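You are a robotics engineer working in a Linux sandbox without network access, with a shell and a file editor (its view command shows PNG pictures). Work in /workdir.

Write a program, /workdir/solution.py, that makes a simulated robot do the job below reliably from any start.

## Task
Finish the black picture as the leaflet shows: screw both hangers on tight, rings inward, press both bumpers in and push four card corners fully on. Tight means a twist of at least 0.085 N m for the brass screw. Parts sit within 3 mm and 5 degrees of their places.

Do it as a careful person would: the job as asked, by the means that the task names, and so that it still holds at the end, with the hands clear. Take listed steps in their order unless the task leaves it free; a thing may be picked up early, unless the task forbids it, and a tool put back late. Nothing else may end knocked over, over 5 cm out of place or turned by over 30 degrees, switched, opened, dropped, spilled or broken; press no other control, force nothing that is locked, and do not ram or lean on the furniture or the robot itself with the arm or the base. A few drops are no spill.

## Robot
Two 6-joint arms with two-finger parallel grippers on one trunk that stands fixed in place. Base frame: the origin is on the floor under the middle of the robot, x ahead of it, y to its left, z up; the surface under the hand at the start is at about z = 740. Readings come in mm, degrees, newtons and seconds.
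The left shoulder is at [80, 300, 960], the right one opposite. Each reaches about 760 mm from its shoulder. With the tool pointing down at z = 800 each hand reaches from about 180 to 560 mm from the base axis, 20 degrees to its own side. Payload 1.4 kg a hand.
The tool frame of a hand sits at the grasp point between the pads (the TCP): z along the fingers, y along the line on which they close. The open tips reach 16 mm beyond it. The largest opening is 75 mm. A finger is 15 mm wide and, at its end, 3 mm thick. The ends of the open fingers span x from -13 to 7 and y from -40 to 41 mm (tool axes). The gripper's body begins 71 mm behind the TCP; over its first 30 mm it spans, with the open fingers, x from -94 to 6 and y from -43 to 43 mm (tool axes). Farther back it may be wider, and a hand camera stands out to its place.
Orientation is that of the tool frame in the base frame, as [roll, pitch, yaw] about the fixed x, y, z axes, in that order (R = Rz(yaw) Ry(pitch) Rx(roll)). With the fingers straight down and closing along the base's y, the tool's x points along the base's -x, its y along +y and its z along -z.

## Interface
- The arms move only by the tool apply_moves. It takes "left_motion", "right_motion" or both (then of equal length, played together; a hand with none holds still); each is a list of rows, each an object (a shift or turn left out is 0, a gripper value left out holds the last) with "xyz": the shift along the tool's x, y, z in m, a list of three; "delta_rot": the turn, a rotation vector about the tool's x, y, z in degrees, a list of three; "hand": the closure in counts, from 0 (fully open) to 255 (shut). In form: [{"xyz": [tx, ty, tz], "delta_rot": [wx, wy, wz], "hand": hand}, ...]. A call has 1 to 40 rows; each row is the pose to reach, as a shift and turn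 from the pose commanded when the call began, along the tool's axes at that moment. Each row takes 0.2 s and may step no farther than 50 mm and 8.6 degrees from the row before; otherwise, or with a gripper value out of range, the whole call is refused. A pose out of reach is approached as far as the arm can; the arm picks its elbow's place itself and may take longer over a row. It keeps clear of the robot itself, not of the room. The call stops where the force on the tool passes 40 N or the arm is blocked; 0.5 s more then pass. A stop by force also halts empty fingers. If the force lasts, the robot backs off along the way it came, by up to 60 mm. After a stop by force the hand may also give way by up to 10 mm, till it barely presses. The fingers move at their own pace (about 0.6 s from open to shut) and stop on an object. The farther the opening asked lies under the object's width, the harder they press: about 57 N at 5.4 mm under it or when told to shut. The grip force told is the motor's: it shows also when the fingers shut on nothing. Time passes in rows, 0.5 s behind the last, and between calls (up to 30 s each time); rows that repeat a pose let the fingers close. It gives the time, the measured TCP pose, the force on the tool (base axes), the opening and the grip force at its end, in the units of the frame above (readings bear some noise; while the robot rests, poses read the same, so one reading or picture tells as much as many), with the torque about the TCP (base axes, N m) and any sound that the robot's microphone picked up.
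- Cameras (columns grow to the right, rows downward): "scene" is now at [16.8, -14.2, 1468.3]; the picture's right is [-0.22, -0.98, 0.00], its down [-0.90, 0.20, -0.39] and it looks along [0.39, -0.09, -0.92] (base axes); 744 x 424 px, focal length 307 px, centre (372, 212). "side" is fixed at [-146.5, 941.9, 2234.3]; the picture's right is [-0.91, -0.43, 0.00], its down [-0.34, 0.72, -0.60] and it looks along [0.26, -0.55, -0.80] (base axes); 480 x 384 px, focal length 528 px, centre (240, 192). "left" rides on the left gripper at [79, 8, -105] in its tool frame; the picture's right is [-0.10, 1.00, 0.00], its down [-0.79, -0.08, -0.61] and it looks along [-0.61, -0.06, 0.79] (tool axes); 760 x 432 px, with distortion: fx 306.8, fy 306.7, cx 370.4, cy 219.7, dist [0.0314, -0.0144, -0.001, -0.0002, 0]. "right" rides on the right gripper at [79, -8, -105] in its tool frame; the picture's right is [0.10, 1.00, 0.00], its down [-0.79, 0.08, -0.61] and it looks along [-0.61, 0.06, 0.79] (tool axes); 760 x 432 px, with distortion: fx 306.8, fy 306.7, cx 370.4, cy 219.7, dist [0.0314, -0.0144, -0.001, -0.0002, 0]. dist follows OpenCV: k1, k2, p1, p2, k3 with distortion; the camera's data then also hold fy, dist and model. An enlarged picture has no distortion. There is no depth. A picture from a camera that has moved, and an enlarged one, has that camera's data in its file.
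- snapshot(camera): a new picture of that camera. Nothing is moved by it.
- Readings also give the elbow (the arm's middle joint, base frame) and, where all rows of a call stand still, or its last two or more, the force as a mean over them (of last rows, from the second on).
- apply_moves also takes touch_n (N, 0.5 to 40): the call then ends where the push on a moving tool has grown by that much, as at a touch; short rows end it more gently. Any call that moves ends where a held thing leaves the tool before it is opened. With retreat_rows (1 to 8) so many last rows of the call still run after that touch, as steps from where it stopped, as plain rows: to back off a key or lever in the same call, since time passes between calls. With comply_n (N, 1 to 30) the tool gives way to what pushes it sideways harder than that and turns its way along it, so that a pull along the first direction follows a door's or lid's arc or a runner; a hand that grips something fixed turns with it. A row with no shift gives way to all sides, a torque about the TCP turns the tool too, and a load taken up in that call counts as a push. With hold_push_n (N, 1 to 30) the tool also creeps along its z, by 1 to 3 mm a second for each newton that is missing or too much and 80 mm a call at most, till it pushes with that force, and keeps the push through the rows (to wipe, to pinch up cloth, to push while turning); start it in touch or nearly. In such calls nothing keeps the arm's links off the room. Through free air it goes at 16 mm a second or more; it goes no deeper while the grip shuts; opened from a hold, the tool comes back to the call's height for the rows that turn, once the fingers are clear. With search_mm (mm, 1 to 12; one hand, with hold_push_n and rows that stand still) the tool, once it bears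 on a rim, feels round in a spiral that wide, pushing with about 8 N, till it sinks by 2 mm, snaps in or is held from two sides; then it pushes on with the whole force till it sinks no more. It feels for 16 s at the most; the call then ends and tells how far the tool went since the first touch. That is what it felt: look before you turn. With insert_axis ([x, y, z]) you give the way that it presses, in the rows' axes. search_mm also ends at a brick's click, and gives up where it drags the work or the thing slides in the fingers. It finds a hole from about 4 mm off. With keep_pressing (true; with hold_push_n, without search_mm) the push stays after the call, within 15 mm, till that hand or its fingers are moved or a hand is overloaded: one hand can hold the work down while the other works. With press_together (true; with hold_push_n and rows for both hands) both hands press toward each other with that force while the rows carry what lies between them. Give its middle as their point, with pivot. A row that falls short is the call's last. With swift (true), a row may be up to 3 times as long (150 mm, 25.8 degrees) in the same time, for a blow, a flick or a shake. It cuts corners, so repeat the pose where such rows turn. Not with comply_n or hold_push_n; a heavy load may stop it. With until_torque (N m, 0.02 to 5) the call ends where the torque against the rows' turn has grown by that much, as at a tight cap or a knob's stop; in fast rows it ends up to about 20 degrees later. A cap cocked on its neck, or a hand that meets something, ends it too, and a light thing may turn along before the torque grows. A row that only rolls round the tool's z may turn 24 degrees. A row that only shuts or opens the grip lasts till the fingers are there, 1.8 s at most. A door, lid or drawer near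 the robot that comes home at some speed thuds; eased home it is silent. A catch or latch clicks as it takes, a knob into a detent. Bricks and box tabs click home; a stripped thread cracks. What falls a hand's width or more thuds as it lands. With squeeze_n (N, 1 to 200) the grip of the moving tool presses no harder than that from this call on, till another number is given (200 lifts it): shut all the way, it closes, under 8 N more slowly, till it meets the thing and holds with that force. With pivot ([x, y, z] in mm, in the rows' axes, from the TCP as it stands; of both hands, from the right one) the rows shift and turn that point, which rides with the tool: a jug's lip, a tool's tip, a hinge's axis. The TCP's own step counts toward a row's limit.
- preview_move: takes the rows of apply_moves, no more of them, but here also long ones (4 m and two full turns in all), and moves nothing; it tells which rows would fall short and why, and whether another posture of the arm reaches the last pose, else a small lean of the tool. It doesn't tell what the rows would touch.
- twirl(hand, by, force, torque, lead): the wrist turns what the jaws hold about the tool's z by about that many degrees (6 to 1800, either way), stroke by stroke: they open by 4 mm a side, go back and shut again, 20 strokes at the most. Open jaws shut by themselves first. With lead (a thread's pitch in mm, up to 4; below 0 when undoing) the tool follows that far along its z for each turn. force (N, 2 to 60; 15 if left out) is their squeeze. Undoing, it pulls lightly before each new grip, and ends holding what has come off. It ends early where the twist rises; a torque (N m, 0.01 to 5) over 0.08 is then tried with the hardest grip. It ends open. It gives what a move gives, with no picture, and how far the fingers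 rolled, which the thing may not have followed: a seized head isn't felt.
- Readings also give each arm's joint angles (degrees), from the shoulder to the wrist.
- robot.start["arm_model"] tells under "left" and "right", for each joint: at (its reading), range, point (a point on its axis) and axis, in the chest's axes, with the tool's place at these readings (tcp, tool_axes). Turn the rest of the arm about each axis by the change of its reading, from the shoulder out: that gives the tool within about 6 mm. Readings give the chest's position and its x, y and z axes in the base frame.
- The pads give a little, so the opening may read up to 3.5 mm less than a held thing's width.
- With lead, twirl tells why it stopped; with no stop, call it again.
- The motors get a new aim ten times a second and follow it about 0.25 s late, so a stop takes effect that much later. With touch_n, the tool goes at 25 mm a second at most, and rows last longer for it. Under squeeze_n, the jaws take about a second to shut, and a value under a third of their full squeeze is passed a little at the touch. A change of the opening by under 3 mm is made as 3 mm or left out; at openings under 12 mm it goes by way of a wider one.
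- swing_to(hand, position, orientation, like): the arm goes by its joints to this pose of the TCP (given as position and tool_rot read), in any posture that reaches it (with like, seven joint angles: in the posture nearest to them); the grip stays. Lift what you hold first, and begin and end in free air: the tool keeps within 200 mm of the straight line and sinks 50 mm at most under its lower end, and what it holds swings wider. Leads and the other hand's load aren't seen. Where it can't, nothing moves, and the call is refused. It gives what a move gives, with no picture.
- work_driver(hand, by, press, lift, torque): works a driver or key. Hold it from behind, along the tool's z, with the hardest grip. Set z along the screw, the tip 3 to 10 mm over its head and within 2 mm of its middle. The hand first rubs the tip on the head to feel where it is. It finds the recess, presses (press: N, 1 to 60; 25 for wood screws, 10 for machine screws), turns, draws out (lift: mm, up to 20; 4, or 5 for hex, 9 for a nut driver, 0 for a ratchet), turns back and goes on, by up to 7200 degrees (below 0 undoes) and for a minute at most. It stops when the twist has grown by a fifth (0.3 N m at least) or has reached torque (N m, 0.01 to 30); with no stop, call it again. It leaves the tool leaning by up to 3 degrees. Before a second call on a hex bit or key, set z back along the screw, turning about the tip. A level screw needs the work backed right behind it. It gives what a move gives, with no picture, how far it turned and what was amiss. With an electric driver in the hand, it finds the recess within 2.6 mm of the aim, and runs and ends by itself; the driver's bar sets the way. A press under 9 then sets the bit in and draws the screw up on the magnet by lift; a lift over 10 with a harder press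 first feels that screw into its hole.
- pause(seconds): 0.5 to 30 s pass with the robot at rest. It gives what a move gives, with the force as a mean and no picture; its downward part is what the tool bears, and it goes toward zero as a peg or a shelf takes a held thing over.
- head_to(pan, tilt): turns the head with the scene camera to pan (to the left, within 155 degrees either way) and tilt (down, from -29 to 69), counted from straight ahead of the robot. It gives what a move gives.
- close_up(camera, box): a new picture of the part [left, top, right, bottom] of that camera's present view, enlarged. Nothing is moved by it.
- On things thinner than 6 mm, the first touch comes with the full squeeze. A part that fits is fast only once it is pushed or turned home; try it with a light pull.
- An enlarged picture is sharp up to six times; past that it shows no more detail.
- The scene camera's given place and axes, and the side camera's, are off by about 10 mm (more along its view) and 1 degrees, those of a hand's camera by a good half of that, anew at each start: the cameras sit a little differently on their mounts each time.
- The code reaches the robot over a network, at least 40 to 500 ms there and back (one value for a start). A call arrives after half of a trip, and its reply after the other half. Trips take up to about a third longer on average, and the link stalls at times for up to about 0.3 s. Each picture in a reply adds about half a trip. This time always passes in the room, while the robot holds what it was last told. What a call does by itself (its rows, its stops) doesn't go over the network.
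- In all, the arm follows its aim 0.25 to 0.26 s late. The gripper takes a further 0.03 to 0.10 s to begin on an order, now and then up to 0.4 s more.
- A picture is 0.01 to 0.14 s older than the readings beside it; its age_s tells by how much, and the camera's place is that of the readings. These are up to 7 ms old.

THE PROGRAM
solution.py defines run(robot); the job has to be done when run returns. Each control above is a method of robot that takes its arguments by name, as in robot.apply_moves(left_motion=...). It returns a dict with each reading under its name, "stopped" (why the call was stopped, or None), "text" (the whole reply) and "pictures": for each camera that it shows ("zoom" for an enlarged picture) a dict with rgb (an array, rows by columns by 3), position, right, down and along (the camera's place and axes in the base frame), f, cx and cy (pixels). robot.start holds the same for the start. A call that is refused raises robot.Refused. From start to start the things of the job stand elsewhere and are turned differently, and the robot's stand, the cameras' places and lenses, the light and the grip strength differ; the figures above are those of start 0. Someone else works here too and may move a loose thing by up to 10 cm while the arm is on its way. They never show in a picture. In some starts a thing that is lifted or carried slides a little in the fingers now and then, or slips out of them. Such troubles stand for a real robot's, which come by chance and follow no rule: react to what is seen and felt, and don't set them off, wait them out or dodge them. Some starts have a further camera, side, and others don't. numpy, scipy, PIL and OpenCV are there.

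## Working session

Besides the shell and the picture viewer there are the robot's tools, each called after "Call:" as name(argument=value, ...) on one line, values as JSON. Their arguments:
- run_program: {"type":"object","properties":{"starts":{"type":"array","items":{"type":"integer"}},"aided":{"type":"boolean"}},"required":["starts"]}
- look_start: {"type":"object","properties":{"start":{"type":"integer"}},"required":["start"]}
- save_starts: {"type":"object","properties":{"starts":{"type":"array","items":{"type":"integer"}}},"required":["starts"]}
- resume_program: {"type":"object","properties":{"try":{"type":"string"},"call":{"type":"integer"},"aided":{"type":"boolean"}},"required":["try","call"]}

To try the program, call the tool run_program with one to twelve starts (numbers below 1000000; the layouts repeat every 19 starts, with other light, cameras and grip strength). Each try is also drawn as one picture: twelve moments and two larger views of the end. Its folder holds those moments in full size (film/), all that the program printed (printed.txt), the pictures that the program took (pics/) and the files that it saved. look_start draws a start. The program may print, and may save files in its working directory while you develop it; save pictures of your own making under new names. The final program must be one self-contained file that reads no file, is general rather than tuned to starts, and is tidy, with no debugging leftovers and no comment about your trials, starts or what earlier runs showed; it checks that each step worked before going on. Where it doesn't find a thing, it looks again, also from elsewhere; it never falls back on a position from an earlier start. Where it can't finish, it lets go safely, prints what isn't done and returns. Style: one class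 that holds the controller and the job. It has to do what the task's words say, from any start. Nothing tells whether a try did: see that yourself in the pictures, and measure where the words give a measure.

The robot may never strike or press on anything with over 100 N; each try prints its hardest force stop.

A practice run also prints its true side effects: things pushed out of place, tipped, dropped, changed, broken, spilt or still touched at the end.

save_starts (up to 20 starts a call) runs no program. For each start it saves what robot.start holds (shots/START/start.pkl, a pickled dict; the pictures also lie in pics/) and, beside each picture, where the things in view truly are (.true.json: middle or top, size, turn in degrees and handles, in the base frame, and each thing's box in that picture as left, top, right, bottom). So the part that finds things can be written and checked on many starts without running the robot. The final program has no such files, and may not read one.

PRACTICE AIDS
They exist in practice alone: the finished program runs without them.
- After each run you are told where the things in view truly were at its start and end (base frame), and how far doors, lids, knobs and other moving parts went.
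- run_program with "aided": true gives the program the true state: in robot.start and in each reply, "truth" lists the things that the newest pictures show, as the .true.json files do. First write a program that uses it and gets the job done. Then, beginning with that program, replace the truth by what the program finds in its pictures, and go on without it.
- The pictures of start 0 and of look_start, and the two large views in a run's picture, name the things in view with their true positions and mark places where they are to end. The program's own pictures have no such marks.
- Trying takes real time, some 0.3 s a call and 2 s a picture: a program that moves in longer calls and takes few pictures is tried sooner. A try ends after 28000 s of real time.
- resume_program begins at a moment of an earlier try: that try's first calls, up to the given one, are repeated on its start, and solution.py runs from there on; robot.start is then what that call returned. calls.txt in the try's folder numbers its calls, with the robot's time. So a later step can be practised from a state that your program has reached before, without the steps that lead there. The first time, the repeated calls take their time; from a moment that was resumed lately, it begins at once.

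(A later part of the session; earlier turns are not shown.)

```bash
cd /workdir && cat src/k_job.py
```

```text
    # ------------------------------------------------------------ the steps of the job

    def offset(self, part):
        """The shift and turn of the part from its seat, in the picture's axes."""
        gaps = gap(inverse(self.picture) @ part.pose @ part.model.alike, part.seat)
        return gaps[norm(gaps[:, 3:]).argmin()] * (1, 1, 1, 1, 1, part.model.alike is not ROUND)

    def sits(self, part, distance, angle):
        return part.pose is not None and norm(self.offset(part)[:3]) < distance and norm(self.offset(part)[3:]) < angle

    def in_hole(self, part):
        return self.sits(part, SCREW_TRAVEL + 2, 20) and norm(self.offset(part)[:2]) < 2.5

    def measure(self, arm, part, reach=4, doubt=ON_LEVEL, needed=True):
        """Places a part on the picture anew with the hand's camera. Gives the picture's pose as this arm finds it."""
        picture = self.see_picture(arm)
        fit = self.see_part(arm, part, picture @ inverse(self.picture) @ part.pose, reach, doubt)
        if fit.score > 0.42:
            part.pose = self.picture @ inverse(picture) @ fit.pose
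        elif needed:
            self.lose(part)
        print('   OFFSET', part.name, self.offset(part), end=''); true_offset(self, part) or print()  # DEV
        return picture

    def draw_picture(self, cradle):
        """Slides the cradle a little nearer by its post where the picture's upper corners are hard to reach."""
        entries, costs = corner_entries()
        reach = min(max((self.hold_ease(arm, part, self.picture @ part.seat @ entries, CORNER.holds)[0].max(1) * (1 - costs)).max()
                        for arm in self.arms) for part in self.parts if part.model is CORNER)
        distance, way = CRADLE_TRAVEL - norm((self.picture - cradle.pose)[:3, 3]), -self.picture[:3, 0]
        if reach > 0.4 or distance < 12:
            return
        distances = np.arange(distance, 10, -7)
        distance, move = max(zip(distances, self.best_moves(cradle, [self.picture], [0], self.picture @ shift(-distances))),
                             key=lambda choice: choice[0] * min(choice[1].merit, 0.4))
        self.require(move.merit > 0, 'the cradle is out of reach')
        arm, pad, force, gone = move.arm, np.array([0, 0, 10.0]), 4, 0.0
        print('draw', arm.name, move.hold.pitch, round(move.merit, 2), round(reach, 2), '#', self.robot.n, self.robot.clock); tell(self, 'cradle', 'black')  # DEV
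        self.approach(arm, [self.backed(move.tools[0], 30)], move.hold.opening)
        tool = self.see_picture(arm) @ inverse(move.hold.grip)
        self.glide(arm, self.backed(tool, 25), tool)
        self.settle(arm, tool, pad, 0.8)
        self.set_jaws(arm, 0)
        gripped = abs(arm.opening - move.hold.width) < 4
        while gripped and gone < distance - 1 and force < 16:
            self.push(arm, shift(*way * min(gone + 5, distance)) @ tool, pad, way * force, 5)
            before, gone = gone, (carry(self.tool(arm), pad) - carry(tool, pad)) @ way
            force += 0.8 * (gone - before < 1.5)
        tool = self.tool(arm)
        self.push(arm, tool, pad, (0, 0, 0))
        self.set_jaws(arm, move.hold.opening + 10)
        self.glide(arm, shift(*way * 4) @ self.backed(tool, 30))
        self.park(arm)
        self.place_picture(shift(*way * gone) @ self.picture)
        self.require(self.track_picture(20) and gone > distance / 2, 'the cradle did not slide')
        tell(self, 'cradle', 'black')  # DEV

    def lay_hanger(self, hanger):
        """Lays the hanger over its hole."""
        move = self.bring(hanger, [hanger.seat])
        arm = move.arm
        self.hover(move)
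        self.gauge(arm, hanger.seat, (1, 1 / 2))
        for _ in range(3):
            tool = self.tool_with(arm, shift(z=-0.2) @ self.see_picture(arm) @ hanger.seat)
            error = gap(self.tool(arm) @ arm.grip, tool @ arm.grip)
            print('   slid', error, '#', self.robot.n)  # DEV
            if norm(error[:2]) < 0.55 and abs(error[5]) < 1.5 or norm(error[3:5]) > 8:
                break
            self.settle(arm, tool, arm.grip[:3, 3], 0.4, (1, 1, 0.3))
        self.touch_down(arm, (tool @ arm.grip)[2, 3])
        self.let_go(arm, self.picture @ hanger.seat)
        self.measure(arm, hanger)

    def stand_screw(self, screw, hanger):
        """Stands the screw in its hole, through the hanger: it is in when its tip gets under the picture's back."""
        move = self.bring(screw, [screw.seat])
        arm, seat, trim = move.arm, screw.seat[:3, 3], np.zeros(2)
        self.hover(move)
        self.measure(arm, hanger)
        besides = shift(np.array([-13.0, 13]), 0, 1) @ screw.seat
        ways = shift(*(self.picture @ (besides - screw.seat))[:, :3, 3].T) @ move.tools[1]
        self.gauge(arm, besides[self.ease(arm, ways, arm.opening, (screw.name,)).argmax()], (1,))

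        def is_in(miss):
            return miss[2] < 0.5 - 0.2 * max(0, norm(miss[:2]) - 0.8)

        for rehearsals in [(1, 1 / 2), (), (1 / 2,)] * 2:
            astray = self.offset(hanger)[:2]
            self.require(norm(astray) < 5, 'the hanger has moved')
            aim = astray * max(0.4, 1 - 0.6 / (norm(astray) + 0.01))
            miss = self.lower(arm, shift(*aim + trim, 2.4) @ screw.seat, 3, rehearsals)[0] - seat
            print('   tried', miss, 'aim', aim, 'trim', trim, end=''); true_offset(self, screw) or print()  # DEV
            trim = np.clip(trim - 0.55 * (miss[:2] - aim), -4, 4)
            for radius in (0, 1.5, 2.5):
                if not is_in(miss) and (miss[2] < 1.7 or radius < 2):
                    miss = self.rub(arm, np.array([aim * (miss[2] > 1.7), (0, 0)]) - miss[:2], radius) - seat
                    print('   rubbed', miss, radius, end=''); true_offset(self, screw) or print()  # DEV
            if is_in(miss) or self.tug(arm, seat + miss):
                self.let_go(arm, self.picture @ screw.seat)
                self.measure(arm, screw, 4, spread(1, 1, 0.1, 4, 4, 1))
                hanger.pose = shift(*(screw.pose - hanger.pose)[:2, 3]) @ hanger.pose
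                self.measure(arm, hanger, 8)
                return
            self.measure(arm, hanger, 6, needed=False)
        self.require(False, 'the screw does not find its hole')

    def square_hanger(self, hanger):
        """Turns the hanger straight on its screw by its ring."""
        move = self.best_moves(hanger, [self.picture @ hanger.seat], [0], [hanger.pose], RING_HOLDS)[0]
        self.require(move.merit > 0, "the hanger's ring is out of reach")
        arm, hand = move.arm, inverse(move.hold.grip)
        print('square', hanger.name, arm.name, move.hold.width, move.hold.pitch, round(move.merit, 2), '#', self.robot.n, self.robot.clock)  # DEV
        self.approach(arm, [self.backed(move.tools[1], 25), self.backed(move.tools[1], 35)], 40)
        picture = self.measure(arm, hanger)
        way = picture @ hanger.seat @ turn('z', np.linspace(self.offset(hanger)[5], 0, 4)) @ hand
        self.glide(arm, self.backed(way[0], 22), way[0], opening=34)
        self.settle(arm, way[0], (0, 0, 10), 0.7, (0.4, 1, 0.4))
        self.set_jaws(arm, 0, 8)
        self.glide(arm, *way[1:], stride=4, learn=0)
        hanger.pose = self.picture @ hanger.seat
        for _ in range(6):
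            self.measure(arm, hanger, 4, spread(1, 1, 0.5, 4, 2, 5), False)
            if abs(self.offset(hanger)[5]) < 1.5:
                break
            self.nudge(arm, -hanger.pose[:3, 1] * np.clip(0.25 * self.offset(hanger)[5], -1, 1))
        self.set_jaws(arm, 34)
        self.glide(arm, self.backed(self.tool(arm), 25), stride=16)
        hanger.pose = self.picture @ hanger.seat
        self.measure(arm, hanger)

    def mount_hanger(self, screw):
        """Gets the hanger straight on its place, as two cameras see it, with the screw standing in it."""
        hanger, angle = screw.hanger, 2.4
        for _ in range(7):
            if self.in_hole(screw) and self.sits(hanger, 2.5, 180):
                if self.sits(hanger, 2.5, angle):
                    pose = hanger.pose
                    self.inspect(hanger)
                    hanger.pose = hanger.pose if self.sits(hanger, 2.5, 10) else pose
                if self.sits(hanger, 2.5, angle):
                    return
                self.square_hanger(hanger)
                angle += 0.7
            elif self.sits(hanger, 2.2, 15):
                self.stand_screw(screw, hanger)
            else:
                self.lay_hanger(hanger)
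        self.require(False, 'the hanger does not stay in place')

    def tighten(self, screw):
        if not any(arm.held for arm in self.arms):
            if not (self.in_hole(screw) and self.sits(screw.hanger, 2.5, 3.5)):
                self.mount_hanger(screw)
            self.take_driver()
        self.require(self.in_hole(screw), 'the screw is not in its hole')
        self.drive(next(arm for arm in self.arms if arm.held), screw)

    def plug_bumper(self, bumper):
        """Puts the bumper's stem into its hole."""
        move = self.bring(bumper, [shift(z=2) @ bumper.seat])
        arm, mouth, trim = move.arm, shift(z=6) @ bumper.seat, np.zeros(2)
        self.hover(move)
        for rehearsals in [(1, 1 / 2), (), (1 / 2,)] * 2:
            place, eye = self.lower(arm, shift(*trim) @ mouth, 4, rehearsals)
            hole = mouth[:3, 3] + (place - eye) * np.clip(place[2], -1, 1) / (place - eye)[2]
            trim = np.clip(trim + 0.55 * (hole - place)[:2], -4, 4)
            print('   tried', place - mouth[:3, 3], place - hole, end=''); true_offset(self, bumper) or print()  # DEV
            for radius in (0, 2, 3.5):
                if place[2] > -1.8:
                    place = self.rub(arm, (hole - place)[None, :2], radius)
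                    print('   rubbed', place - hole, radius, end=''); true_offset(self, bumper) or print()  # DEV
            if place[2] < -1.8:
                self.nudge(arm, (0, 0, -4.8 - place[2]))
                self.let_go(arm, self.picture @ shift(z=2) @ bumper.seat)
                return
            self.glide(arm, shift(z=6) @ self.tool(arm), stride=2.2, learn=0)
        self.require(False, "the bumper's stem does not go in")

    def fit_bumper(self, bumper):
        """Plugs the bumper in and presses it with the fingertips till it snaps."""
        if not self.in_hole(bumper):
            self.plug_bumper(bumper)
        yaw, pitch = (grid.ravel() for grid in np.meshgrid(np.arange(0.0, 360, 15), np.arange(-30.0, 31, 6)))
        tip, top = np.array([0, 0, 15.0]), bumper.seat @ shift(z=15.6)
        stances = turn('z', yaw) @ DOWN @ turn('y', pitch) @ shift(*-tip)
        ways = self.picture @ top @ shift(z=np.array([0.0, 25])) @ stances[:, None]
        efforts = np.min([self.effort(arm, self.joints_for(arm, ways[:, 1])) for arm in self.arms], 0)
        arm, index = self.best_tool(ways, np.abs(pitch) / 60 + efforts / 1000, (bumper.name,))
        print('press', bumper.name, arm.name, yaw[index], pitch[index], '#', self.robot.n, self.robot.clock)  # DEV
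        self.approach(arm, [ways[index, 1]], 0)
        picture = self.measure(arm, bumper, 4, spread(1, 1, 1, 3, 3, 1))
        tool = picture @ top @ stances[index]
        self.glide(arm, shift(z=5) @ tool)
        self.settle(arm, shift(z=4) @ tool, tip, 0.9)
        heard = ''
        for force in (8, 16, 22, 27, 31):
            ran = self.push(arm, shift(z=1.5) @ tool, tip, (0, 0, -force), 4, 1)
            heard += self.reply['text']
            if 'snap' in heard or not ran:
                break
        self.push(arm, shift(z=2) @ tool, tip, (0, 0, 0))
        self.glide(arm, shift(z=25) @ tool)
        bumper.pose = self.picture @ bumper.seat
        if 'snap' not in heard:
            self.measure(arm, bumper, 4, spread(0.3, 0.3, 2, 2, 2, 1))
            self.require(bumper.setbacks and self.sits(bumper, 1.2, 5), 'the bumper did not snap in')
        bumper.tight = True

    def hangs(self, part):
        return part.model is CORNER and self.sits(part, 42, 45) and abs(self.offset(part)[2]) < 8

    def bite(self, corner, pose):
        """How deep the picture reaches into the corner at this pose."""
        return carry(inverse(pose) @ self.picture @ corner.seat, (0, 0, CORNER_DEPTH))[2]

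    def check_seat(self, corner):
        """Looks with the scene camera whether and how a corner hangs on this one's seat."""
        start = self.picture @ corner.seat @ shift(z=14)
        view = self.mask_parts(self.mask_room(self.look_at(None, carry(start, CORNER.middle), 60), ()), corner)
        level = self.refit(view, CORNER_TOP, start, 26, ON_LEVEL, np.arange(-36.0, 37, 4))
        drooping = align(view, CORNER_TOP, level.pose, spread(2, 2, 1.5, 4, 4, 3), self.reaches(view, CORNER_TOP, start))
        fit = drooping if drooping.score > level.score + 0.1 else level
        lip = align(view, CORNER_LIP, fit.pose, spread(1, 1, 1, 1, 1, 1), (3, 2))
        if fit.score > 0.6 and lip.score > 0.45 and fit.seen > 0.6 and self.bite(corner, fit.pose) > 4:
            corner.pose = fit.pose
        elif self.hangs(corner) and fit.seen > 0.6:
            corner.pose, corner.hint = None, start[:3, 3]
        print('   SEAT', corner.name, np.round([level.score, drooping.score, lip.score, fit.seen], 2), self.hangs(corner) and self.offset(corner), 'v', view.index, end=''); true_offset(self, corner) or print()  # DEV

    def stand_back(self, arm, corner):
        """Clears the view and looks how the corner hangs."""
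        self.park(arm)
        self.require(self.track_picture(5), 'the picture has moved')
        self.check_seat(corner)
        self.require(corner.pose is not None, 'the corner has come off')

    def hang_corner(self, corner):
        """Slips the corner partly on: its upper lip first, then the lower one."""
        entries, costs = corner_entries()
        move = self.bring(corner, corner.seat @ entries, costs)
        arm, entry = move.arm, inverse(self.picture) @ move.poses[1]
        depth = carry(inverse(entry) @ corner.seat, (0, 0, CORNER_DEPTH))[2]

        def stage(picture, reach, height, tilt):
            pose = picture @ entry @ shift(0, 11.5 + height, depth - reach) @ turn('x', -tilt) @ shift(y=-11.5)
            return self.tool_for(CORNER, pose, arm.grip, move.tools[1])

        tilt = max((11, 8, 5, 2), key=lambda tilt: min(3, self.limit_margin(self.joints_for(arm, stage(self.picture, -6, 6, tilt)))))
        self.approach(arm, [stage(self.picture, -10, 14, tilt), stage(self.picture, -6, 8, tilt), stage(self.picture, -6, 8, 0)])
        self.see_held(arm)
        picture = self.see_picture(arm)
        lip = carry(inverse(stage(picture, depth, 0, 0)) @ picture @ entry, (0, 11.5, 0))
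        self.glide(arm, stage(picture, -4, 3, tilt), stage(picture, 0.25 * tilt, 2.5, tilt), stride=6)
        self.settle(arm, stage(picture, 0.3 * tilt, 2.5, tilt), lip, 0.9, (1, 1, 1))
        self.glide(arm, stage(picture, 0.3 * tilt, -2, tilt), stride=3, learn=0)
        self.glide(arm, stage(picture, 6, -2, tilt / 2), stage(picture, 11, -1.2, tilt / 5), stride=2, learn=0)
        where(self, arm, stage(picture, 11, -1.2, tilt / 5), lip, f'tilt {tilt} depth {depth:.0f}'); true_offset(self, corner)  # DEV
        self.glide(arm, stage(picture, depth, 0, 0), stride=3, learn=0)
        self.see_held(arm)
        hung = self.picture @ inverse(picture) @ self.tool(arm) @ arm.grip
        self.require(self.bite(corner, hung) > 11, 'the corner does not go on')
        self.let_go(arm, hung)
        self.stand_back(arm, corner)

    def push_corner(self, corner, urge):
        """Pushes the corner home by its tip with the back of a finger, facing the way that the tip has to go.

        The more urge, the more that counts against an easy stance, and the harder it pushes.
        """
        yaw, lean, pitch, side = (grid.ravel() for grid in np.meshgrid(
            np.arange(-42.0, 43, 6), (-8.0, -2, 4, 15, 26), np.arange(-75.0, 76, 7.5), (1, -1)))
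        pads = np.c_[np.zeros(len(side)), 2.3 * side, np.full(len(side), 12.5)]
        stances = (turn('y', yaw) @ shift(yaw / 12, 0, 0.3 * np.maximum(11 - lean, 0)) @ turn('x', 90 + lean)
                   @ turn('z', 90 + 90 * side) @ turn('y', pitch) @ shift(*-pads.T))
        home, outward = corner.seat @ shift(*CORNER_TIP), turn('y', yaw)[:, :3, 2]
        tip = inverse(self.picture @ home) @ corner.pose @ shift(*CORNER_TIP)
        start = tip[:3, 3] * (1, 0, 1)
        stops = np.array([start + (0, 32, 0) + 9 * outward, start + 8 * outward, start / 2 + 0 * outward, 0 * outward, 8 * outward])
        ways = home @ shift(*stops.T) @ stances[:, None]
        skew, course = np.degrees(np.arctan2(tip[0, 2:], tip[2, 2:] + (0, 2)))
        costs = urge * np.abs(yaw - np.clip(course, -42, 42)) / 90 + np.abs(lean - 15) / 80 + np.abs(pitch) / 400
        costs += np.maximum(np.abs(yaw - skew) - 42, 0) / 10 + 0.1 * self.setbacks * self.random.random(len(yaw))
        arm, index = self.best_tool(self.picture @ ways[:, [0, 1, 4]], 1 - np.exp(-costs), (corner.name,))
        print('push', corner.name, arm.name, yaw[index], lean[index], pitch[index], 'course', round(course), '#', self.robot.n, self.robot.clock)  # DEV
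        self.approach(arm, shift(z=np.array([15.0, 0])) @ self.picture @ ways[index, 0], 0)
        picture = self.see_picture(arm)
        way = picture @ ways[index]
        self.glide(arm, *way[:2])
        self.glide(arm, *way[2:4], stride=3, learn=0)
        for force in (2.5, min(4 + urge, 7)):
            self.push(arm, way[3], pads[index], -force * (picture @ home)[:3, :3] @ outward[index], 3)
        self.glide(arm, way[4], shift(z=15) @ way[0])
        corner.pose = self.picture @ corner.seat
        self.stand_back(arm, corner)

    def fit_corner(self, corner):
        if not self.hangs(corner):
            self.hang_corner(corner)
        for urge in (1, 2, 3, 4):
            if self.sits(corner, 2.2 + 0.2 * self.setbacks, 3):
                return
            self.push_corner(corner, urge)
        self.require(self.sits(corner, 2.6, 3), 'the corner does not go home')
```

```bash
cd /workdir && cat src/l_whole.py src/z_run.py; cat dev/fake.py dev/cover.py
```

```text
    # ------------------------------------------------------------ the whole job

    def review(self, part, guess=None):
        """Checks with the scene camera that the part is where it is taken or guessed to be, and places it anew."""
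        if self.hangs(part):
            return self.check_seat(part)
        model, pose = part.model, part.pose if guess is None else guess
        middle, poses = carry(pose, model.middle), [pose]
        view = self.mask_parts(self.mask_room(self.look_at(None, middle, model.radius + 10)), part)
        if model is SCREW and norm((pose - self.picture @ part.seat)[:2, 3]) < 2.5:
            model, poses = SCREW_HEAD, self.picture @ part.seat @ shift(z=-np.linspace(0, SCREW_TRAVEL, 7))
        reach, turns = (0.4 * model.radius, np.arange(-30.0, 31, 6)) if len(poses) == 1 else (0.8, (0.0,))
        fit = max((self.refit(view, model, start, reach, ON_LEVEL, turns) for start in poses),
                  key=lambda fit: fit.score - 0.1 * norm((fit.pose - poses[0])[:2, 3]))
        print('   review', part.name, gap(fit.pose, pose), round(fit.score, 2), round(fit.seen, 2), 'v', view.index)  # DEV
        if fit.seen > 0.45:
            part.pose, part.hint = fit.pose if fit.score > 0.5 else None, middle

    def put_back(self, arm):
        """Empties the hand: what it holds goes back to where it came from, unless it may be in its hole."""
        part = arm.held
        if not self.holding(arm):
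            part.pose, part.hint, arm.held, arm.weight = None, self.tool(arm)[:3, 3], None, 0.0
            self.set_jaws(arm, arm.hold.width + 12)
            return
        if part is self.driver:
            self.stow_driver(arm)
            return
        pose, seat = self.tool(arm) @ arm.grip, self.picture @ part.seat
        away = (pose - seat)[:3, 3]
        if part.model is CORNER and norm(away) < 60 and away[2] < 15:
            way = unit(pose[:3, 2] * (1, 1, 0))
            self.glide(arm, shift(*way * max(0, (carry(seat, CORNER_TIP) - pose[:3, 3]) @ way + 8)) @ self.tool(arm), stride=4)
        if part.model is CORNER or norm(away[:2]) > 3 or away[2] > 3:
            if norm((arm.source - self.tool(arm))[:3, 3]) > 15:
                self.approach(arm, [self.backed(arm.source, 25), self.backed(arm.source, 40)])
                self.swoop(arm, arm.source, arm.grip[:3, 3], 7, 1)
            self.glide(arm, shift(z=0.5) @ arm.source, stride=3, learn=0)
        self.let_go(arm, None)

    def recover(self):
        """Puts back what is held, clears the view and finds again what the hands were near."""
        hands = np.array([self.tool(arm)[:3, 3] for arm in self.arms])
        for arm in self.arms:
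            if arm.held:
                self.put_back(arm)
        for arm in self.arms:
            if not self.park(arm):
                self.glide(arm, self.backed(self.tool(arm), 30))
                self.park(arm)
        self.require(self.track_picture(5) or self.track_picture(120), 'the picture is not seen to lie level')
        for part in self.parts:
            seat = carry(self.picture @ part.seat, part.model.middle)
            if part.pose is not None and not part.tight and norm(hands - part.pose[:3, 3]).min() < 110:
                self.review(part)
            if part.model is CORNER and (part.pose is None or part.pose[2, 3] < PICTURE_Z - 30 and norm(hands - seat).min() < 110):
                self.check_seat(part)
            elif part.pose is None and norm(part.hint - seat) < 35:
                self.review(part, self.picture @ part.seat)
        if any(part.pose is None for part in self.parts):
            for place in self.litter()[:3]:
                self.examine(place, self.parts, 0.17 + 0.1 * min(self.let_down_at(place), 1))
        for part in self.parts:
            if part.pose is None and self.let_down_at(part.hint):
                self.examine(part.hint, [part], 0.15)
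        lost = [part for part in self.parts if part.pose is None]
        for group in ([part for part in lost if (part.model is CORNER) == large] for large in (False, True)):
            if group:
                self.scan(group, by_hand=True)

    def give_up(self, arm):
        """Lowers what the hand holds till it bears on something, and lets it go."""
        tool = self.tool(arm)
        drop = carry(tool @ arm.grip, arm.held.model.few)[:, 2].min() - TABLE_Z
        way = self.joints_for(arm, shift(z=np.linspace(0, -drop, 9)) @ tool)
        self.send(arm, self.rows_along(arm, way, 5), touch_n=3)
        self.let_go(arm, None)

    def attempt(self, step, part, tries=6):
        """Does the step, over again if it goes wrong."""
        for _ in range(tries):
            try:
                if self.upset or part.pose is None:
                    self.recover()
                self.upset, self.setbacks = False, part.setbacks
                print('STEP', step.__name__, part.name, '#', self.robot.n, self.robot.clock)  # DEV
                return step(part)
            except (RuntimeError, self.robot.Refused) as trouble:
                print(f'{part.name}: {trouble}')
                trouble_seen(self)  # DEV
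                self.upset = True
                part.setbacks += 1

    def list_parts(self):
        """The parts that the leaflet asks for, each with its seat in the picture's axes."""
        seats = [(HANGER, shift(*hole) @ turn('z', -90 * np.sign(hole[1]))) for hole in SCREW_HOLES]
        seats += [(SCREW, shift(*hole, -1)) for hole in SCREW_HOLES] + [(BUMPER, shift(*hole, -6)) for hole in BUMPER_HOLES]
        seats += [(CORNER, corner_seat(quadrant)) for quadrant in sorted(QUADRANTS, reverse=True)]
        for model, seat in seats:
            row = ('upper ' if seat[0, 3] > 0 else 'lower ') * (model is CORNER)
            self.parts.append(Record(name=f'{row}{"left" if seat[1, 3] > 0 else "right"} {model.name}', model=model, seat=seat,
                                     pose=None, hint=self.boards[model is CORNER][:3, 3], setbacks=0, relays=0, tight=False))
        for hanger, screw in zip(self.kind(HANGER), self.kind(SCREW)):
            screw.hanger = hanger

    def kind(self, *models):
        return [part for part in self.parts if part.model in models]

    def done(self, part):
        return part.tight if part.model in (SCREW, BUMPER) else self.sits(part, 3, 5)

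    def inspect(self, part):
        """Looks at the fitted part once more, with the hands clear."""
        for arm in self.arms:
            self.require(not arm.held and self.park(arm), 'the hands are not clear')
        self.track_picture(5)
        self.review(part)

    def prepare(self):
        """Finds everything, learns the arms' faults and gets the picture within reach."""
        self.require(self.survey(), 'the picture, the boards and the driver are not all found')
        self.list_parts()
        self.scan(self.kind(HANGER, SCREW, BUMPER))
        self.scan(self.kind(CORNER))
        for arm in self.arms[::-1]:
            self.require(self.calibrate(arm), f"the {arm.name} hand's camera does not find the picture")
        checkpoint(self)  # DEV
        self.attempt(self.draw_picture, Record(name='cradle', model=CRADLE, pose=self.picture, setbacks=0), 2)
        for arm in self.arms:
            self.park(arm)
        self.bare = self.back_shades()[0]

    def run(self):
        try:
            self.prepare()
        except (RuntimeError, self.robot.Refused) as trouble:
            print(f'Nothing is done: {trouble}.')
            return
        for _ in range(2):
            for step, model in ((self.mount_hanger, SCREW), (self.tighten, SCREW),
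                                (self.fit_bumper, BUMPER), (self.fit_corner, CORNER)):
                for part in self.kind(model):
                    if skipped(self, step, part): continue  # DEV
                    if not self.done(part):
                        self.attempt(step, part)
                self.upset = self.upset or any(arm.held for arm in self.arms)
            for part in self.kind(HANGER, CORNER):
                self.attempt(self.inspect, part, 2)
            undone = [part.name for part in self.parts if not self.done(part)]
            undone += [f'putting back the {arm.held.name}' for arm in self.arms if arm.held]
            if not undone:
                print('The picture is finished.')
                return
            if STAGES != 'msbc': break  # DEV
        for arm in self.arms:
            if arm.held:
                self.give_up(arm)
            self.park(arm)
        print('Not done:', ', '.join(undone))


def run(robot):
    PictureFitter(robot).run()
import glob,json,pickle,time,sys
exec(''.join(open(f).read() for f in sorted(glob.glob('/workdir/src/[a-y]_*.py')))+open('/workdir/dev/hook.py').read())
def things(L): return list({(t['name'],tuple(t['centre'])):t for f in glob.glob(f'/workdir/shots/{L}/pics/*.true.json') for t in json.load(open(f))['things']}.values())
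def fake(L):
    R=Record(start=pickle.load(open(f'/workdir/shots/{L}/start.pkl','rb')),n=0);job=PictureFitter(R);T={t['name']:t for t in things(L)}
    job.picture=shift(*FRAMES[L],824);self=job
    for a in job.arms: a.joints=a.aim=np.array([52.0*a.side,-22,112,84,0,-20*a.side]);a.calibrated=True
    self.set_box('table', shift(z=TABLE_Z), (0, -1500, -60), (1500, 1500, 0))
    self.set_box('picture', self.picture, (*-PICTURE_HALF, -PICTURE_THICKNESS), (*PICTURE_HALF, 0))
    self.set_box('cradle', self.picture, (-139, -22, -84), (139, 22, -10))
    self.set_box('cradle across', self.picture, (-22, -114, -84), (22, 114, -10))
    d=T['electric cross screwdriver'];D=shift(*d['centre'][:2],757)@turn('z',d['yaw']+90)
    job.driver=Record(name='driver',model=DRIVER,pose=D);B=D@shift(-85,30,-6);c=T.get('corner board') or dict(centre=np.mean([t['centre'] for t in things(L) if 'protector' in t['name']],0),yaw=T['corner protector']['yaw']+90);job.boards=[B,shift(*c['centre'][:2],751)@turn('z',c['yaw']+90)]
    for m,p in zip((PARTS_BOARD,CORNER_BOARD),job.boards): self.set_box(m.name,p,m.points.min(0)-(1,1,11),m.points.max(0)+(1,1,0))
    self.set_box('rack', self.boards[0], (-21, -94, 0), (9, 79, 7))
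    self.set_box('fence', self.picture, (-600, -900, -200), (800, -590, 800))
    l=T.get('hanger leaflet');LP=shift(*l['centre'][:2],740)@turn('z',l['yaw']+90)@shift(-78) if l else job.picture@shift(240,0,-84)
    self.set_box('leaflet', LP @ LEAFLET_LEAN, (-4, -220, 0), (60, 220, 308))
    self.set_box('block', D@shift(z=-6), BLOCK.points.min(0), BLOCK.points.max(0))
    self.set_box('driver', D, (-26, -24, 60), (26, 24, 222))
    true_parts(job,L)
    return job
def loadpic(f):
    p=json.load(open(f[:-4]+'.json'));p['rgb']=cv2.imread(f)[:,:,::-1].copy();return p
def offline(d,which=0):
    S=sorted(glob.glob(f'/workdir/runs/{d}/state_*.pkl'),key=lambda f:int(f.split('_')[-1][:-4]))
    job=PictureFitter.__new__(PictureFitter);job.robot=Record(n=0,clock=0);job.__dict__.update(pickle.load(open(S[which] if which<=0 else f'/workdir/runs/{d}/state_{which}.pkl','rb')))
    M={m.name:m for m in globals().values() if isinstance(m,Record) and hasattr(m,'pieces')}
    for p in job.parts+[job.driver]+getattr(job,'slots',[]):
        if hasattr(p,'model'): p.model=M[p.model.name]
    for a in job.arms: a.__dict__.setdefault('pressing',np.zeros(6));a.rest=np.array([52.0*a.side,-22,112,84,0,-20*a.side])
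    job.snags=[];job.setbacks=0
    V=pickle.load(open(f'/workdir/runs/{d}/views.pkl','rb'))
    F=sorted(glob.glob(f"/workdir/runs/{d}/pics/*.png"),key=lambda f:int(f.split('/')[-1].split('_')[0]))[-len(V):]
    def get(i):
        v=view_of(loadpic(F[i]),V[i]['pose'].copy());v.info=V[i];v.index=1000+i;T=V[i]['tool']
        if T is not None:
            hide(v,[carry(T,p) for p in [(FINGER+(0,V[i]['opening']/2,0))*(1,s,1) for s in (1,-1)]+[PALM]],2)
            a=[a for a in job.arms if a.name==V[i]['arm']][0];a.joints=job.joints_for(a,T)
        return v
    get.n=len(V);return job,get
def tile(ims,cols,out='/tmp/m.png'):
    h=max(i.shape[0] for i in ims);w=max(i.shape[1] for i in ims);M=np.zeros((h*((len(ims)+cols-1)//cols),w*cols,3),np.uint8)
    for k,i in enumerate(ims): M[k//cols*h:k//cols*h+i.shape[0],k%cols*w:k%cols*w+i.shape[1]]=i
    cv2.imwrite(out,M[:,:,::-1])
exec(open('dev/fake.py').read())
rng=np.random.default_rng(int(sys.argv[1]));N=int(sys.argv[2]);R={}
runs=['049_start94','045_start89','049_start92','043_start62','049_start90','045_start85']
for n in range(N):
    run=runs[n%len(runs)];job,_=offline(run,0)
    for a in job.arms: a.joints=a.rest
    for k,ranks in ((0,(0,1)),(2,(0,1,2)),(4,(0,1,2))):
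        p=job.parts[k];keep=p.pose
        for r in ranks:
            while 1:
                q=carry(job.boards[0],(rng.uniform(-175,140),rng.uniform(-140,160),0));q[2]=760
                lv=job.level_under(q+circle(p.model.radius*0.9));pose=shift(*q[:2],lv[0])@turn('z',rng.uniform(0,360))@p.model.rests[r]
                if np.ptp(lv)<1 and lv[0]<760 and q[0]>195 and all(norm((o.pose[:3,3]-q)[:2])>30 for o in job.parts if o is not p and o.pose is not None): break
            p.pose=pose;p.relays=0;t=time.time()
            m=job.next_move(p,job.picture@np.array([shift(z=2*(k==4))@p.seat]),(0,))
            R.setdefault((p.model.name,r),[]).append(m.merit)
            if m.merit<=0: print(run[-2:],p.model.name,r,q.round(),'board',carry(inverse(job.boards[0]),q)[:2].round(),'block',job.box_distance(job.boxes['block'],q).round(),flush=True)
        p.pose=keep
for k,v in R.items(): print(k,np.mean(np.array(v)>0).round(2),np.median(v).round(2))
```

```bash
cd /workdir && cat src/d_motion.py
```

```text
class PictureFitter:
    """The robot's controller and the job."""

    def __init__(self, robot):
        self.robot = robot
        self.reply = robot.start
        self.arms = [self.new_arm('right', -1), self.new_arm('left', 1)]
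        self.lenses = dict(robot.start['pictures'])
        self.boxes = {}
        self.parts = []
        self.let_downs = []
        self.snags = []
        self.setbacks = 0
        self.upset = False
        self.picture = None
        self.scene_pose = None
        self.bare = None
        self.random = np.random.default_rng(0)
        self.take_in(robot.start)

    # ------------------------------------------------------------ readings

    def new_arm(self, name, side):
        picture = self.robot.start['pictures'].get(name) or self.robot.snapshot(camera=name)['pictures'][name]
        read = self.read_pose(name)
        return Record(name=name, side=side, mount=inverse(read) @ self.given_pose(picture),
                      faults=FAULT_MEAN.copy(), sightings=[], finger_sighting=None, calibrated=False,
                      aim=arm_joints(side, read), slack=np.zeros(6), stiction=STICTION.copy(), held=None, grip=None,
                      weight=0.0, pressing=np.zeros(6), rest=np.array([52.0 * side, -22, 112, 84, 0, -20 * side]))

    @staticmethod
    def given_pose(picture):
        return pose_of(picture['position'], np.c_[picture['right'], picture['down'], picture['along']])

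    def read_pose(self, name):
        axes = Rotation.from_euler('xyz', self.reply[name + '_tool_rot'], degrees=True).as_matrix()
        return pose_of(self.reply[name + '_position'], axes)

    def take_in(self, reply):
        self.reply = reply
        for arm in self.arms:
            arm.joints = arm_joints(arm.side, self.read_pose(arm.name))
            arm.opening = reply[arm.name + '_grip_width']
            arm.force = np.array(reply[arm.name + '_contact_force'])

    def other(self, arm):
        return self.arms[arm is self.arms[0]]

    def tool(self, arm, joints=None, faults=None, slack=0.0):
        """Where the tool truly is at these joint readings, by default the present ones."""
        faults = arm.faults if faults is None else faults
        joints, slack, pressing = (arm.joints, arm.slack[0], arm.pressing) if joints is None else (joints, slack, 0.0)
        true = joints + joint_errors(arm.side, faults, joints, slack, self.burden(arm, joints) + pressing)
        return foot_pose(arm.side, faults) @ arm_frames(arm.side, true)[0]

    def camera(self, arm):
        """The true pose of the hand's camera in tool axes."""
        return arm.mount @ twist(arm.faults[MOUNT])

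    def joints_for(self, arm, tool):
        """The joint readings at which the tool truly has this pose."""
        true = arm_joints(arm.side, inverse(foot_pose(arm.side, arm.faults)) @ tool)
        rough = true - joint_errors(arm.side, arm.faults, true)
        return true - joint_errors(arm.side, arm.faults, rough, 0.0, self.burden(arm, rough))

    # ------------------------------------------------------------ free space

    def set_box(self, name, pose, low, high):
        low, high = np.array(low, float), np.array(high, float)
        self.boxes[name] = (inverse(pose @ shift(*(low + high) / 2)), (high - low) / 2)

    @staticmethod
    def box_distance(box, points):
        beyond = np.abs(points @ box[0][:3, :3].T + box[0][:3, 3]) - box[1]
        outside = np.maximum(beyond, 0)
        deepest = np.maximum(np.maximum(beyond[..., 0], beyond[..., 1]), beyond[..., 2])
        return np.sqrt(np.einsum('...i,...i', outside, outside)) + np.minimum(deepest, 0)

    @staticmethod
    def limit_margin(joints):
        return np.minimum(joints - JOINT_LOW, JOINT_HIGH - joints).min(-1)

    def spheres(self, arm, joints, opening=None):
        """Centres and radii of spheres over the hand, the wrist and, as the last seven, the forearm."""
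        tool, _, elbow, wrist = arm_frames(arm.side, joints + joint_errors(arm.side, arm.faults, joints))
        hand = hand_spheres(arm.side, arm.opening if opening is None else opening)
        motors = np.array([(0, 0, 0, 48), (45, 0, -35, 38), (55, 0, -WRIST, 42)])
        forearm = np.linspace(elbow, wrist[..., :3, 3], 7, endpoint=False, axis=-2)
        centres = np.concatenate([carry(tool, hand[:, :3]), carry(wrist, motors[:, :3]), forearm], -2)
        return centres, np.r_[hand[:, 3], motors[:, 3], 55, 50, np.full(5, 42)]

    def obstacles(self, ignore=()):
        """The boxes round everything known, but for the named things."""
        boxes = [box for name, box in self.boxes.items() if name not in ignore]
        for part in self.parts:
            if part.name not in ignore and part.pose is not None and not any(arm.held is part for arm in self.arms):
                for points in filter(len, (part.model.pieces[0], np.vstack([np.zeros((0, 3))] + part.model.pieces[1:]))):
                    axes = part.pose @ RING_PLANE if part.model is HANGER and len(points) > 8 else part.pose
                    local = carry(inverse(axes) @ part.pose, points)
                    boxes.append((inverse(axes @ shift(*(local.min(0) + local.max(0)) / 2)), np.ptp(local, axis=0) / 2))
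        return boxes

    def clearance(self, arm, joints, opening=None, ignore=(), loaded=False, fine=False):
        """For each row of joints, how far the arm keeps from everything known; below 0 it doesn't fit.

        For fine work, the other arm is taken to be parked and the fingertips' distances count several times.
        """
        joints = np.atleast_2d(joints)
        result = np.full(len(joints), -99.0)
        valid = np.flatnonzero(self.limit_margin(joints) > 0)
        if len(valid) == 0:
            return result
        joints = joints[valid]
        centres, radii = self.spheres(arm, joints, opening)
        room = (self.box_distance(SHELF, centres) - radii).min(1)
        _, shoulder, elbow, _ = arm_frames(arm.side, joints)
        bulk = np.flatnonzero(radii[:-7] > 9)
        for point in [shoulder - (0, 0, 55), *np.linspace(shoulder, elbow, 5)]:
            room = np.minimum(room, (norm(centres[:, bulk] - point[:, None]) - radii[bulk] - 48).min(1))
        bulk = np.flatnonzero(radii > 9)
        other = self.other(arm)
        for point, radius in zip(*self.spheres(other, other.rest if fine else other.joints)):
            if radius > 25:
                room = np.minimum(room, (norm(centres[:, bulk] - point) - radii[bulk] - radius - 45).min(1))
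        centres = carry(foot_pose(arm.side, arm.faults), centres)
        if loaded and arm.held:
            load = arm.held.model.few
            centres = np.concatenate([centres, carry(self.tool(arm, joints) @ arm.grip, load)], 1)
            radii = np.r_[radii, np.ones(len(load))]
        gain = np.clip(20 / radii, 1, 8) if fine else 1
        for box in self.obstacles(ignore):
            near = np.flatnonzero(self.box_distance(box, centres[:, [0, 46, 52, 58, -1]]).min(1) < 170)
            if len(near):
                room[near] = np.minimum(room[near], ((self.box_distance(box, centres[near]) - radii) * gain).min(1))
        result[valid] = room
        return result

    def in_sight(self, eyes, point, ignore=(), margin=3):
        """Which of the eyes see the point past everything known."""
        line = np.linspace(point + 12 * unit(eyes - point), eyes, 40, axis=-2)
        boxes = [SHELF] + [box for name, box in self.boxes.items() if name not in ignore]
        return np.min([self.box_distance(box, line).min(-1) for box in boxes], 0) > margin

    def plan_path(self, arm, goal):
        """Joint waypoints from here to the goal that keep well clear of everything known."""
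        ends = np.clip([arm.joints, goal], JOINT_LOW + 0.1, JOINT_HIGH - 0.1)
        end_tools = self.tool(arm, ends)
        end_room = self.clearance(arm, ends, loaded=True)
        random = np.random.default_rng(0)
        for margin, count in ((18, 60), (12, 200), (5, 400)):
            margin += 0 if arm.calibrated else 25
            lifted = self.joints_for(arm, shift(z=np.array([25.0, 60, 120]))[:, None] @ end_tools).reshape(-1, 6)
            drawn = self.joints_for(arm, end_tools @ shift(z=np.array([-40.0, -100]))[:, None]).reshape(-1, 6)
            between = ends[0] + (ends[1] - ends[0]) * random.random((count, 6))
            between += random.normal((0, -12, 0, 0, 0, 0), (15, 25, 30, 30, 20, 20), (count, 6)) * random.random((count, 1))
            nodes = np.vstack([lifted, drawn, between])
            free = (self.limit_margin(nodes) > 2) & (self.clearance(arm, nodes, loaded=True) > margin)
            nodes = np.vstack([ends, nodes[free]])
            cost = norm((nodes[:, None] - nodes) * (1.3, 1.2, 1, 1, 1, 1)) + 5
            cost[np.diag_indices(len(nodes))] = 0
            passed = set()
            for _ in range(400):
                before = dijkstra(cost, indices=0, return_predecessors=True)[1]
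                route = [1]
                while route[0] > 0:
                    route.insert(0, before[route[0]])
                if route[0] < 0:
                    break
                legs = [leg for leg in zip(route, route[1:]) if leg not in passed]
                if not legs:
                    return nodes[route]
                a, b = legs[-1]
                leg = np.linspace(nodes[a], nodes[b], int(cost[a, b] / 2.5) + 2)
                away = norm(self.tool(arm, leg)[:, None, :3, 3] - end_tools[:, :3, 3])
                wanted = np.minimum(margin, (end_room - 1.5 + 0.12 * away).min(1))
                if (self.clearance(arm, leg, loaded=True) >= wanted).all():
                    passed.add((a, b))
                else:
                    cost[a, b] = cost[b, a] = 0
        return None

    # ------------------------------------------------------------ moving

    def send(self, arm, aims, opening=None, **options):
        """Plays joint aims as rows. Tells whether they all ran."""
        aims = np.vstack([arm.aim, np.clip(aims, JOINT_LOW + 0.3, JOINT_HIGH - 0.3)])
        poses = arm_frames(arm.side, aims)[0]
        counts = 1 + (norm(gap(poses[1:], poses[:-1]).reshape(-1, 2, 3)) / LONGEST_ROW).max(1).astype(int)
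        aims = np.vstack([np.linspace(a, b, count + 1)[1:] for a, b, count in zip(aims, aims[1:], counts)])
        for first in range(0, len(aims), 40):
            batch = aims[first:first + 40]
            poses = inverse(arm_frames(arm.side, arm.aim)[0]) @ arm_frames(arm.side, batch)[0]
            rows = [{'xyz': (step[:3] / 1000).tolist(), 'delta_rot': step[3:].tolist()}
                    for step in gap(poses, np.eye(4)).round(4)]
            if opening is not None:
                rows[0]['hand'] = round(255 * (1 - opening / FULL_OPENING))
            self.take_in(self.robot.apply_moves(**{arm.name + '_motion': rows}, **options))
            if self.reply['stopped'] or 'out of reach' in self.reply['text']:
                arm.aim, arm.slack, arm.pressing = arm.joints, np.zeros(6), np.zeros(6)
                return False
            arm.aim = batch[-1]
        return True

    def rows_along(self, arm, waypoints, stride):
        """Joint rows along the waypoints that start and end gently, stride mm apart at the most."""
        fine = np.vstack([np.linspace(a, b, 30) for a, b in zip(waypoints, waypoints[1:])])
        poses = arm_frames(arm.side, fine)[0]
        steps = gap(poses[1:], poses[:-1])
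        spent = np.r_[0, np.cumsum(np.maximum(norm(steps[:, :3]) / stride, norm(steps[:, 3:]) / min(7, stride / 2)))]
        ease = min(0.4, spent[-1] / 4)
        marks = np.linspace(ease, spent[-1] - ease, int(np.ceil(spent[-1] - 2 * ease)) + 1)
        marks = np.r_[marks, spent[-1]] if spent[-1] > 1 else spent[-1:]
        return np.array([np.interp(marks, spent, column) for column in fine.T]).T

    @staticmethod
    def burden(arm, joints):
        """The joint torques that bear the load in the hand."""
        if not arm.weight:
            return np.zeros(6)
        return force_torques(arm.side, joints, carry(arm.grip, arm.held.model.middle), (0, 0, arm.weight))

    def droop(self, arm, joints):
        """By how much the joints must aim beyond their place to bear the load in the hand."""
        return self.burden(arm, joints) / STIFFNESS

    def push(self, arm, tool, point, force, stride=10.0, hold=0):
        """Aims the joints so that the tool, were it at this pose, would press with the force at its point."""
        joints = self.joints_for(arm, tool)
        arm.pressing = force_torques(arm.side, joints, point, np.array(force, float))
        aim = joints + self.droop(arm, joints) + arm.pressing * (1 / STIFFNESS + np.r_[0, arm.faults[SAG], 0])
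        return self.send(arm, np.vstack([self.rows_along(arm, [arm.aim, aim], stride)] + [aim] * hold))

    def follow(self, arm, rows, opening=None, learn=1.0):
        """Takes the joints through the rows, aiming ahead of each joint by its friction.

        Learn is the share of the lag at the end that later aims make up for: none where the way may end in a touch.
        """
        slacks, slack, before = [], arm.slack, arm.joints
        for row in rows:
            slack, before = np.where(np.abs(row - before) > 0.015, np.sign(row - before), slack), row
            slacks.append(slack)
        aims = rows + np.array(slacks) * arm.stiction + self.droop(arm, rows)
        lead_in = self.rows_along(arm, [arm.aim, aims[0]], 40)[:-1]
        reversed_by, arm.pressing = slack - arm.slack, np.zeros(6)
        if not self.send(arm, np.vstack([lead_in, aims, aims[-1], aims[-1]]), opening):
            return False
        arm.slack = slack
        lag = rows[-1] - arm.joints
        if np.abs(lag).max() < 3:
            arm.stiction = np.clip(arm.stiction + 0.03 * learn * np.clip(lag, -0.4, 0.4) * reversed_by, 0.08, 0.8)
            arm.aim = arm.aim + learn * (arm.joints + slack * arm.stiction + self.droop(arm, arm.joints) - arm.aim)
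        return True

    def travel(self, arm, goal, opening=None):
        """Goes to the joint goal by a free way."""
        path = self.plan_path(arm, goal)
        return path is not None and self.follow(arm, self.rows_along(arm, path, 36 if arm.held else 42), opening)

    def glide(self, arm, *tools, stride=12.0, opening=None, learn=1.0):
        """Goes in straight lines through the tool poses."""
        tools = [self.tool(arm), *tools]
        poses = [stepped(a, gap(b, a) * share) for a, b in zip(tools, tools[1:]) for share in (0.25, 0.5, 0.75, 1)]
        path = np.vstack([arm.joints, self.joints_for(arm, np.array(poses))])
        return self.follow(arm, self.rows_along(arm, path, stride), opening, learn)

    def swoop(self, arm, tool, point, height, learn):
        """Comes down to that height over the tool pose, turning a little about the point so that no joint sticks."""
        end = shift(z=height) @ tool
        out = unit(arm_frames(arm.side, arm.joints)[3][:3, 3] * (1, 1, 0) - (80, 300 * arm.side, 0))
        twists = [np.r_[0, 0, 12, 2 * out + pitch * np.cross((0, 0, 1), out) + (0, 0, 2)] for pitch in (1, -1)]
        starts = np.array([stepped(tool @ shift(*point), step) for step in twists]) @ shift(*-point)
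        turns = np.abs(self.joints_for(arm, starts) - self.joints_for(arm, tool))[:, 1:4].min(1)
        return self.glide(arm, starts[turns.argmax()], end, stride=2.2, learn=learn)

    def settle(self, arm, tool, point, tolerance, weights=(1, 1, 0.4)):
        """Nudges the tool until its point (tool axes) is where it would be at the given pose. Gives the error left."""
        goal, weights = tool @ shift(*point), np.r_[weights, 0.25, 0.25, 0.25]
        for attempt in range(20):
            error = gap(goal, self.tool(arm) @ shift(*point)) * weights
            if max(norm(error[:3]), 1.5 * norm(error[3:])) < tolerance * (1 + attempt / 16) or attempt == 19:
                return norm(error[:3])
            poses = self.tool(arm, arm.joints + np.vstack([np.zeros(6), 0.1 * np.eye(6)])) @ shift(*point)
            slopes = (gap(poses[1:], poses[0]) * weights * 10).T
            aim = arm.aim + 0.8 * np.linalg.solve(slopes.T @ slopes + 0.08 * np.eye(6), slopes.T @ error)
            if np.abs(aim - arm.joints - self.droop(arm, arm.joints)).max() > 2.5:
                return norm(error[:3])
            self.send(arm, np.array([aim, aim]))

    def nudge(self, arm, step, stride=2.5):
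        """Shifts the aim by a small step from where it is."""
        change = self.joints_for(arm, shift(*step) @ self.tool(arm)) - self.joints_for(arm, self.tool(arm))
        return self.send(arm, self.rows_along(arm, [arm.aim, arm.aim + change], stride))

    def set_jaws(self, arm, opening, squeeze=200.0):
        self.send(arm, np.array([arm.aim] * 2), min(opening, FULL_OPENING), squeeze_n=squeeze)

    def park(self, arm):
        """Folds the arm away, out of the scene camera's view and the other arm's way."""
        return np.abs(arm.joints - arm.rest).max() < 4 or self.travel(arm, arm.rest) or self.travel(arm, arm.rest)
```

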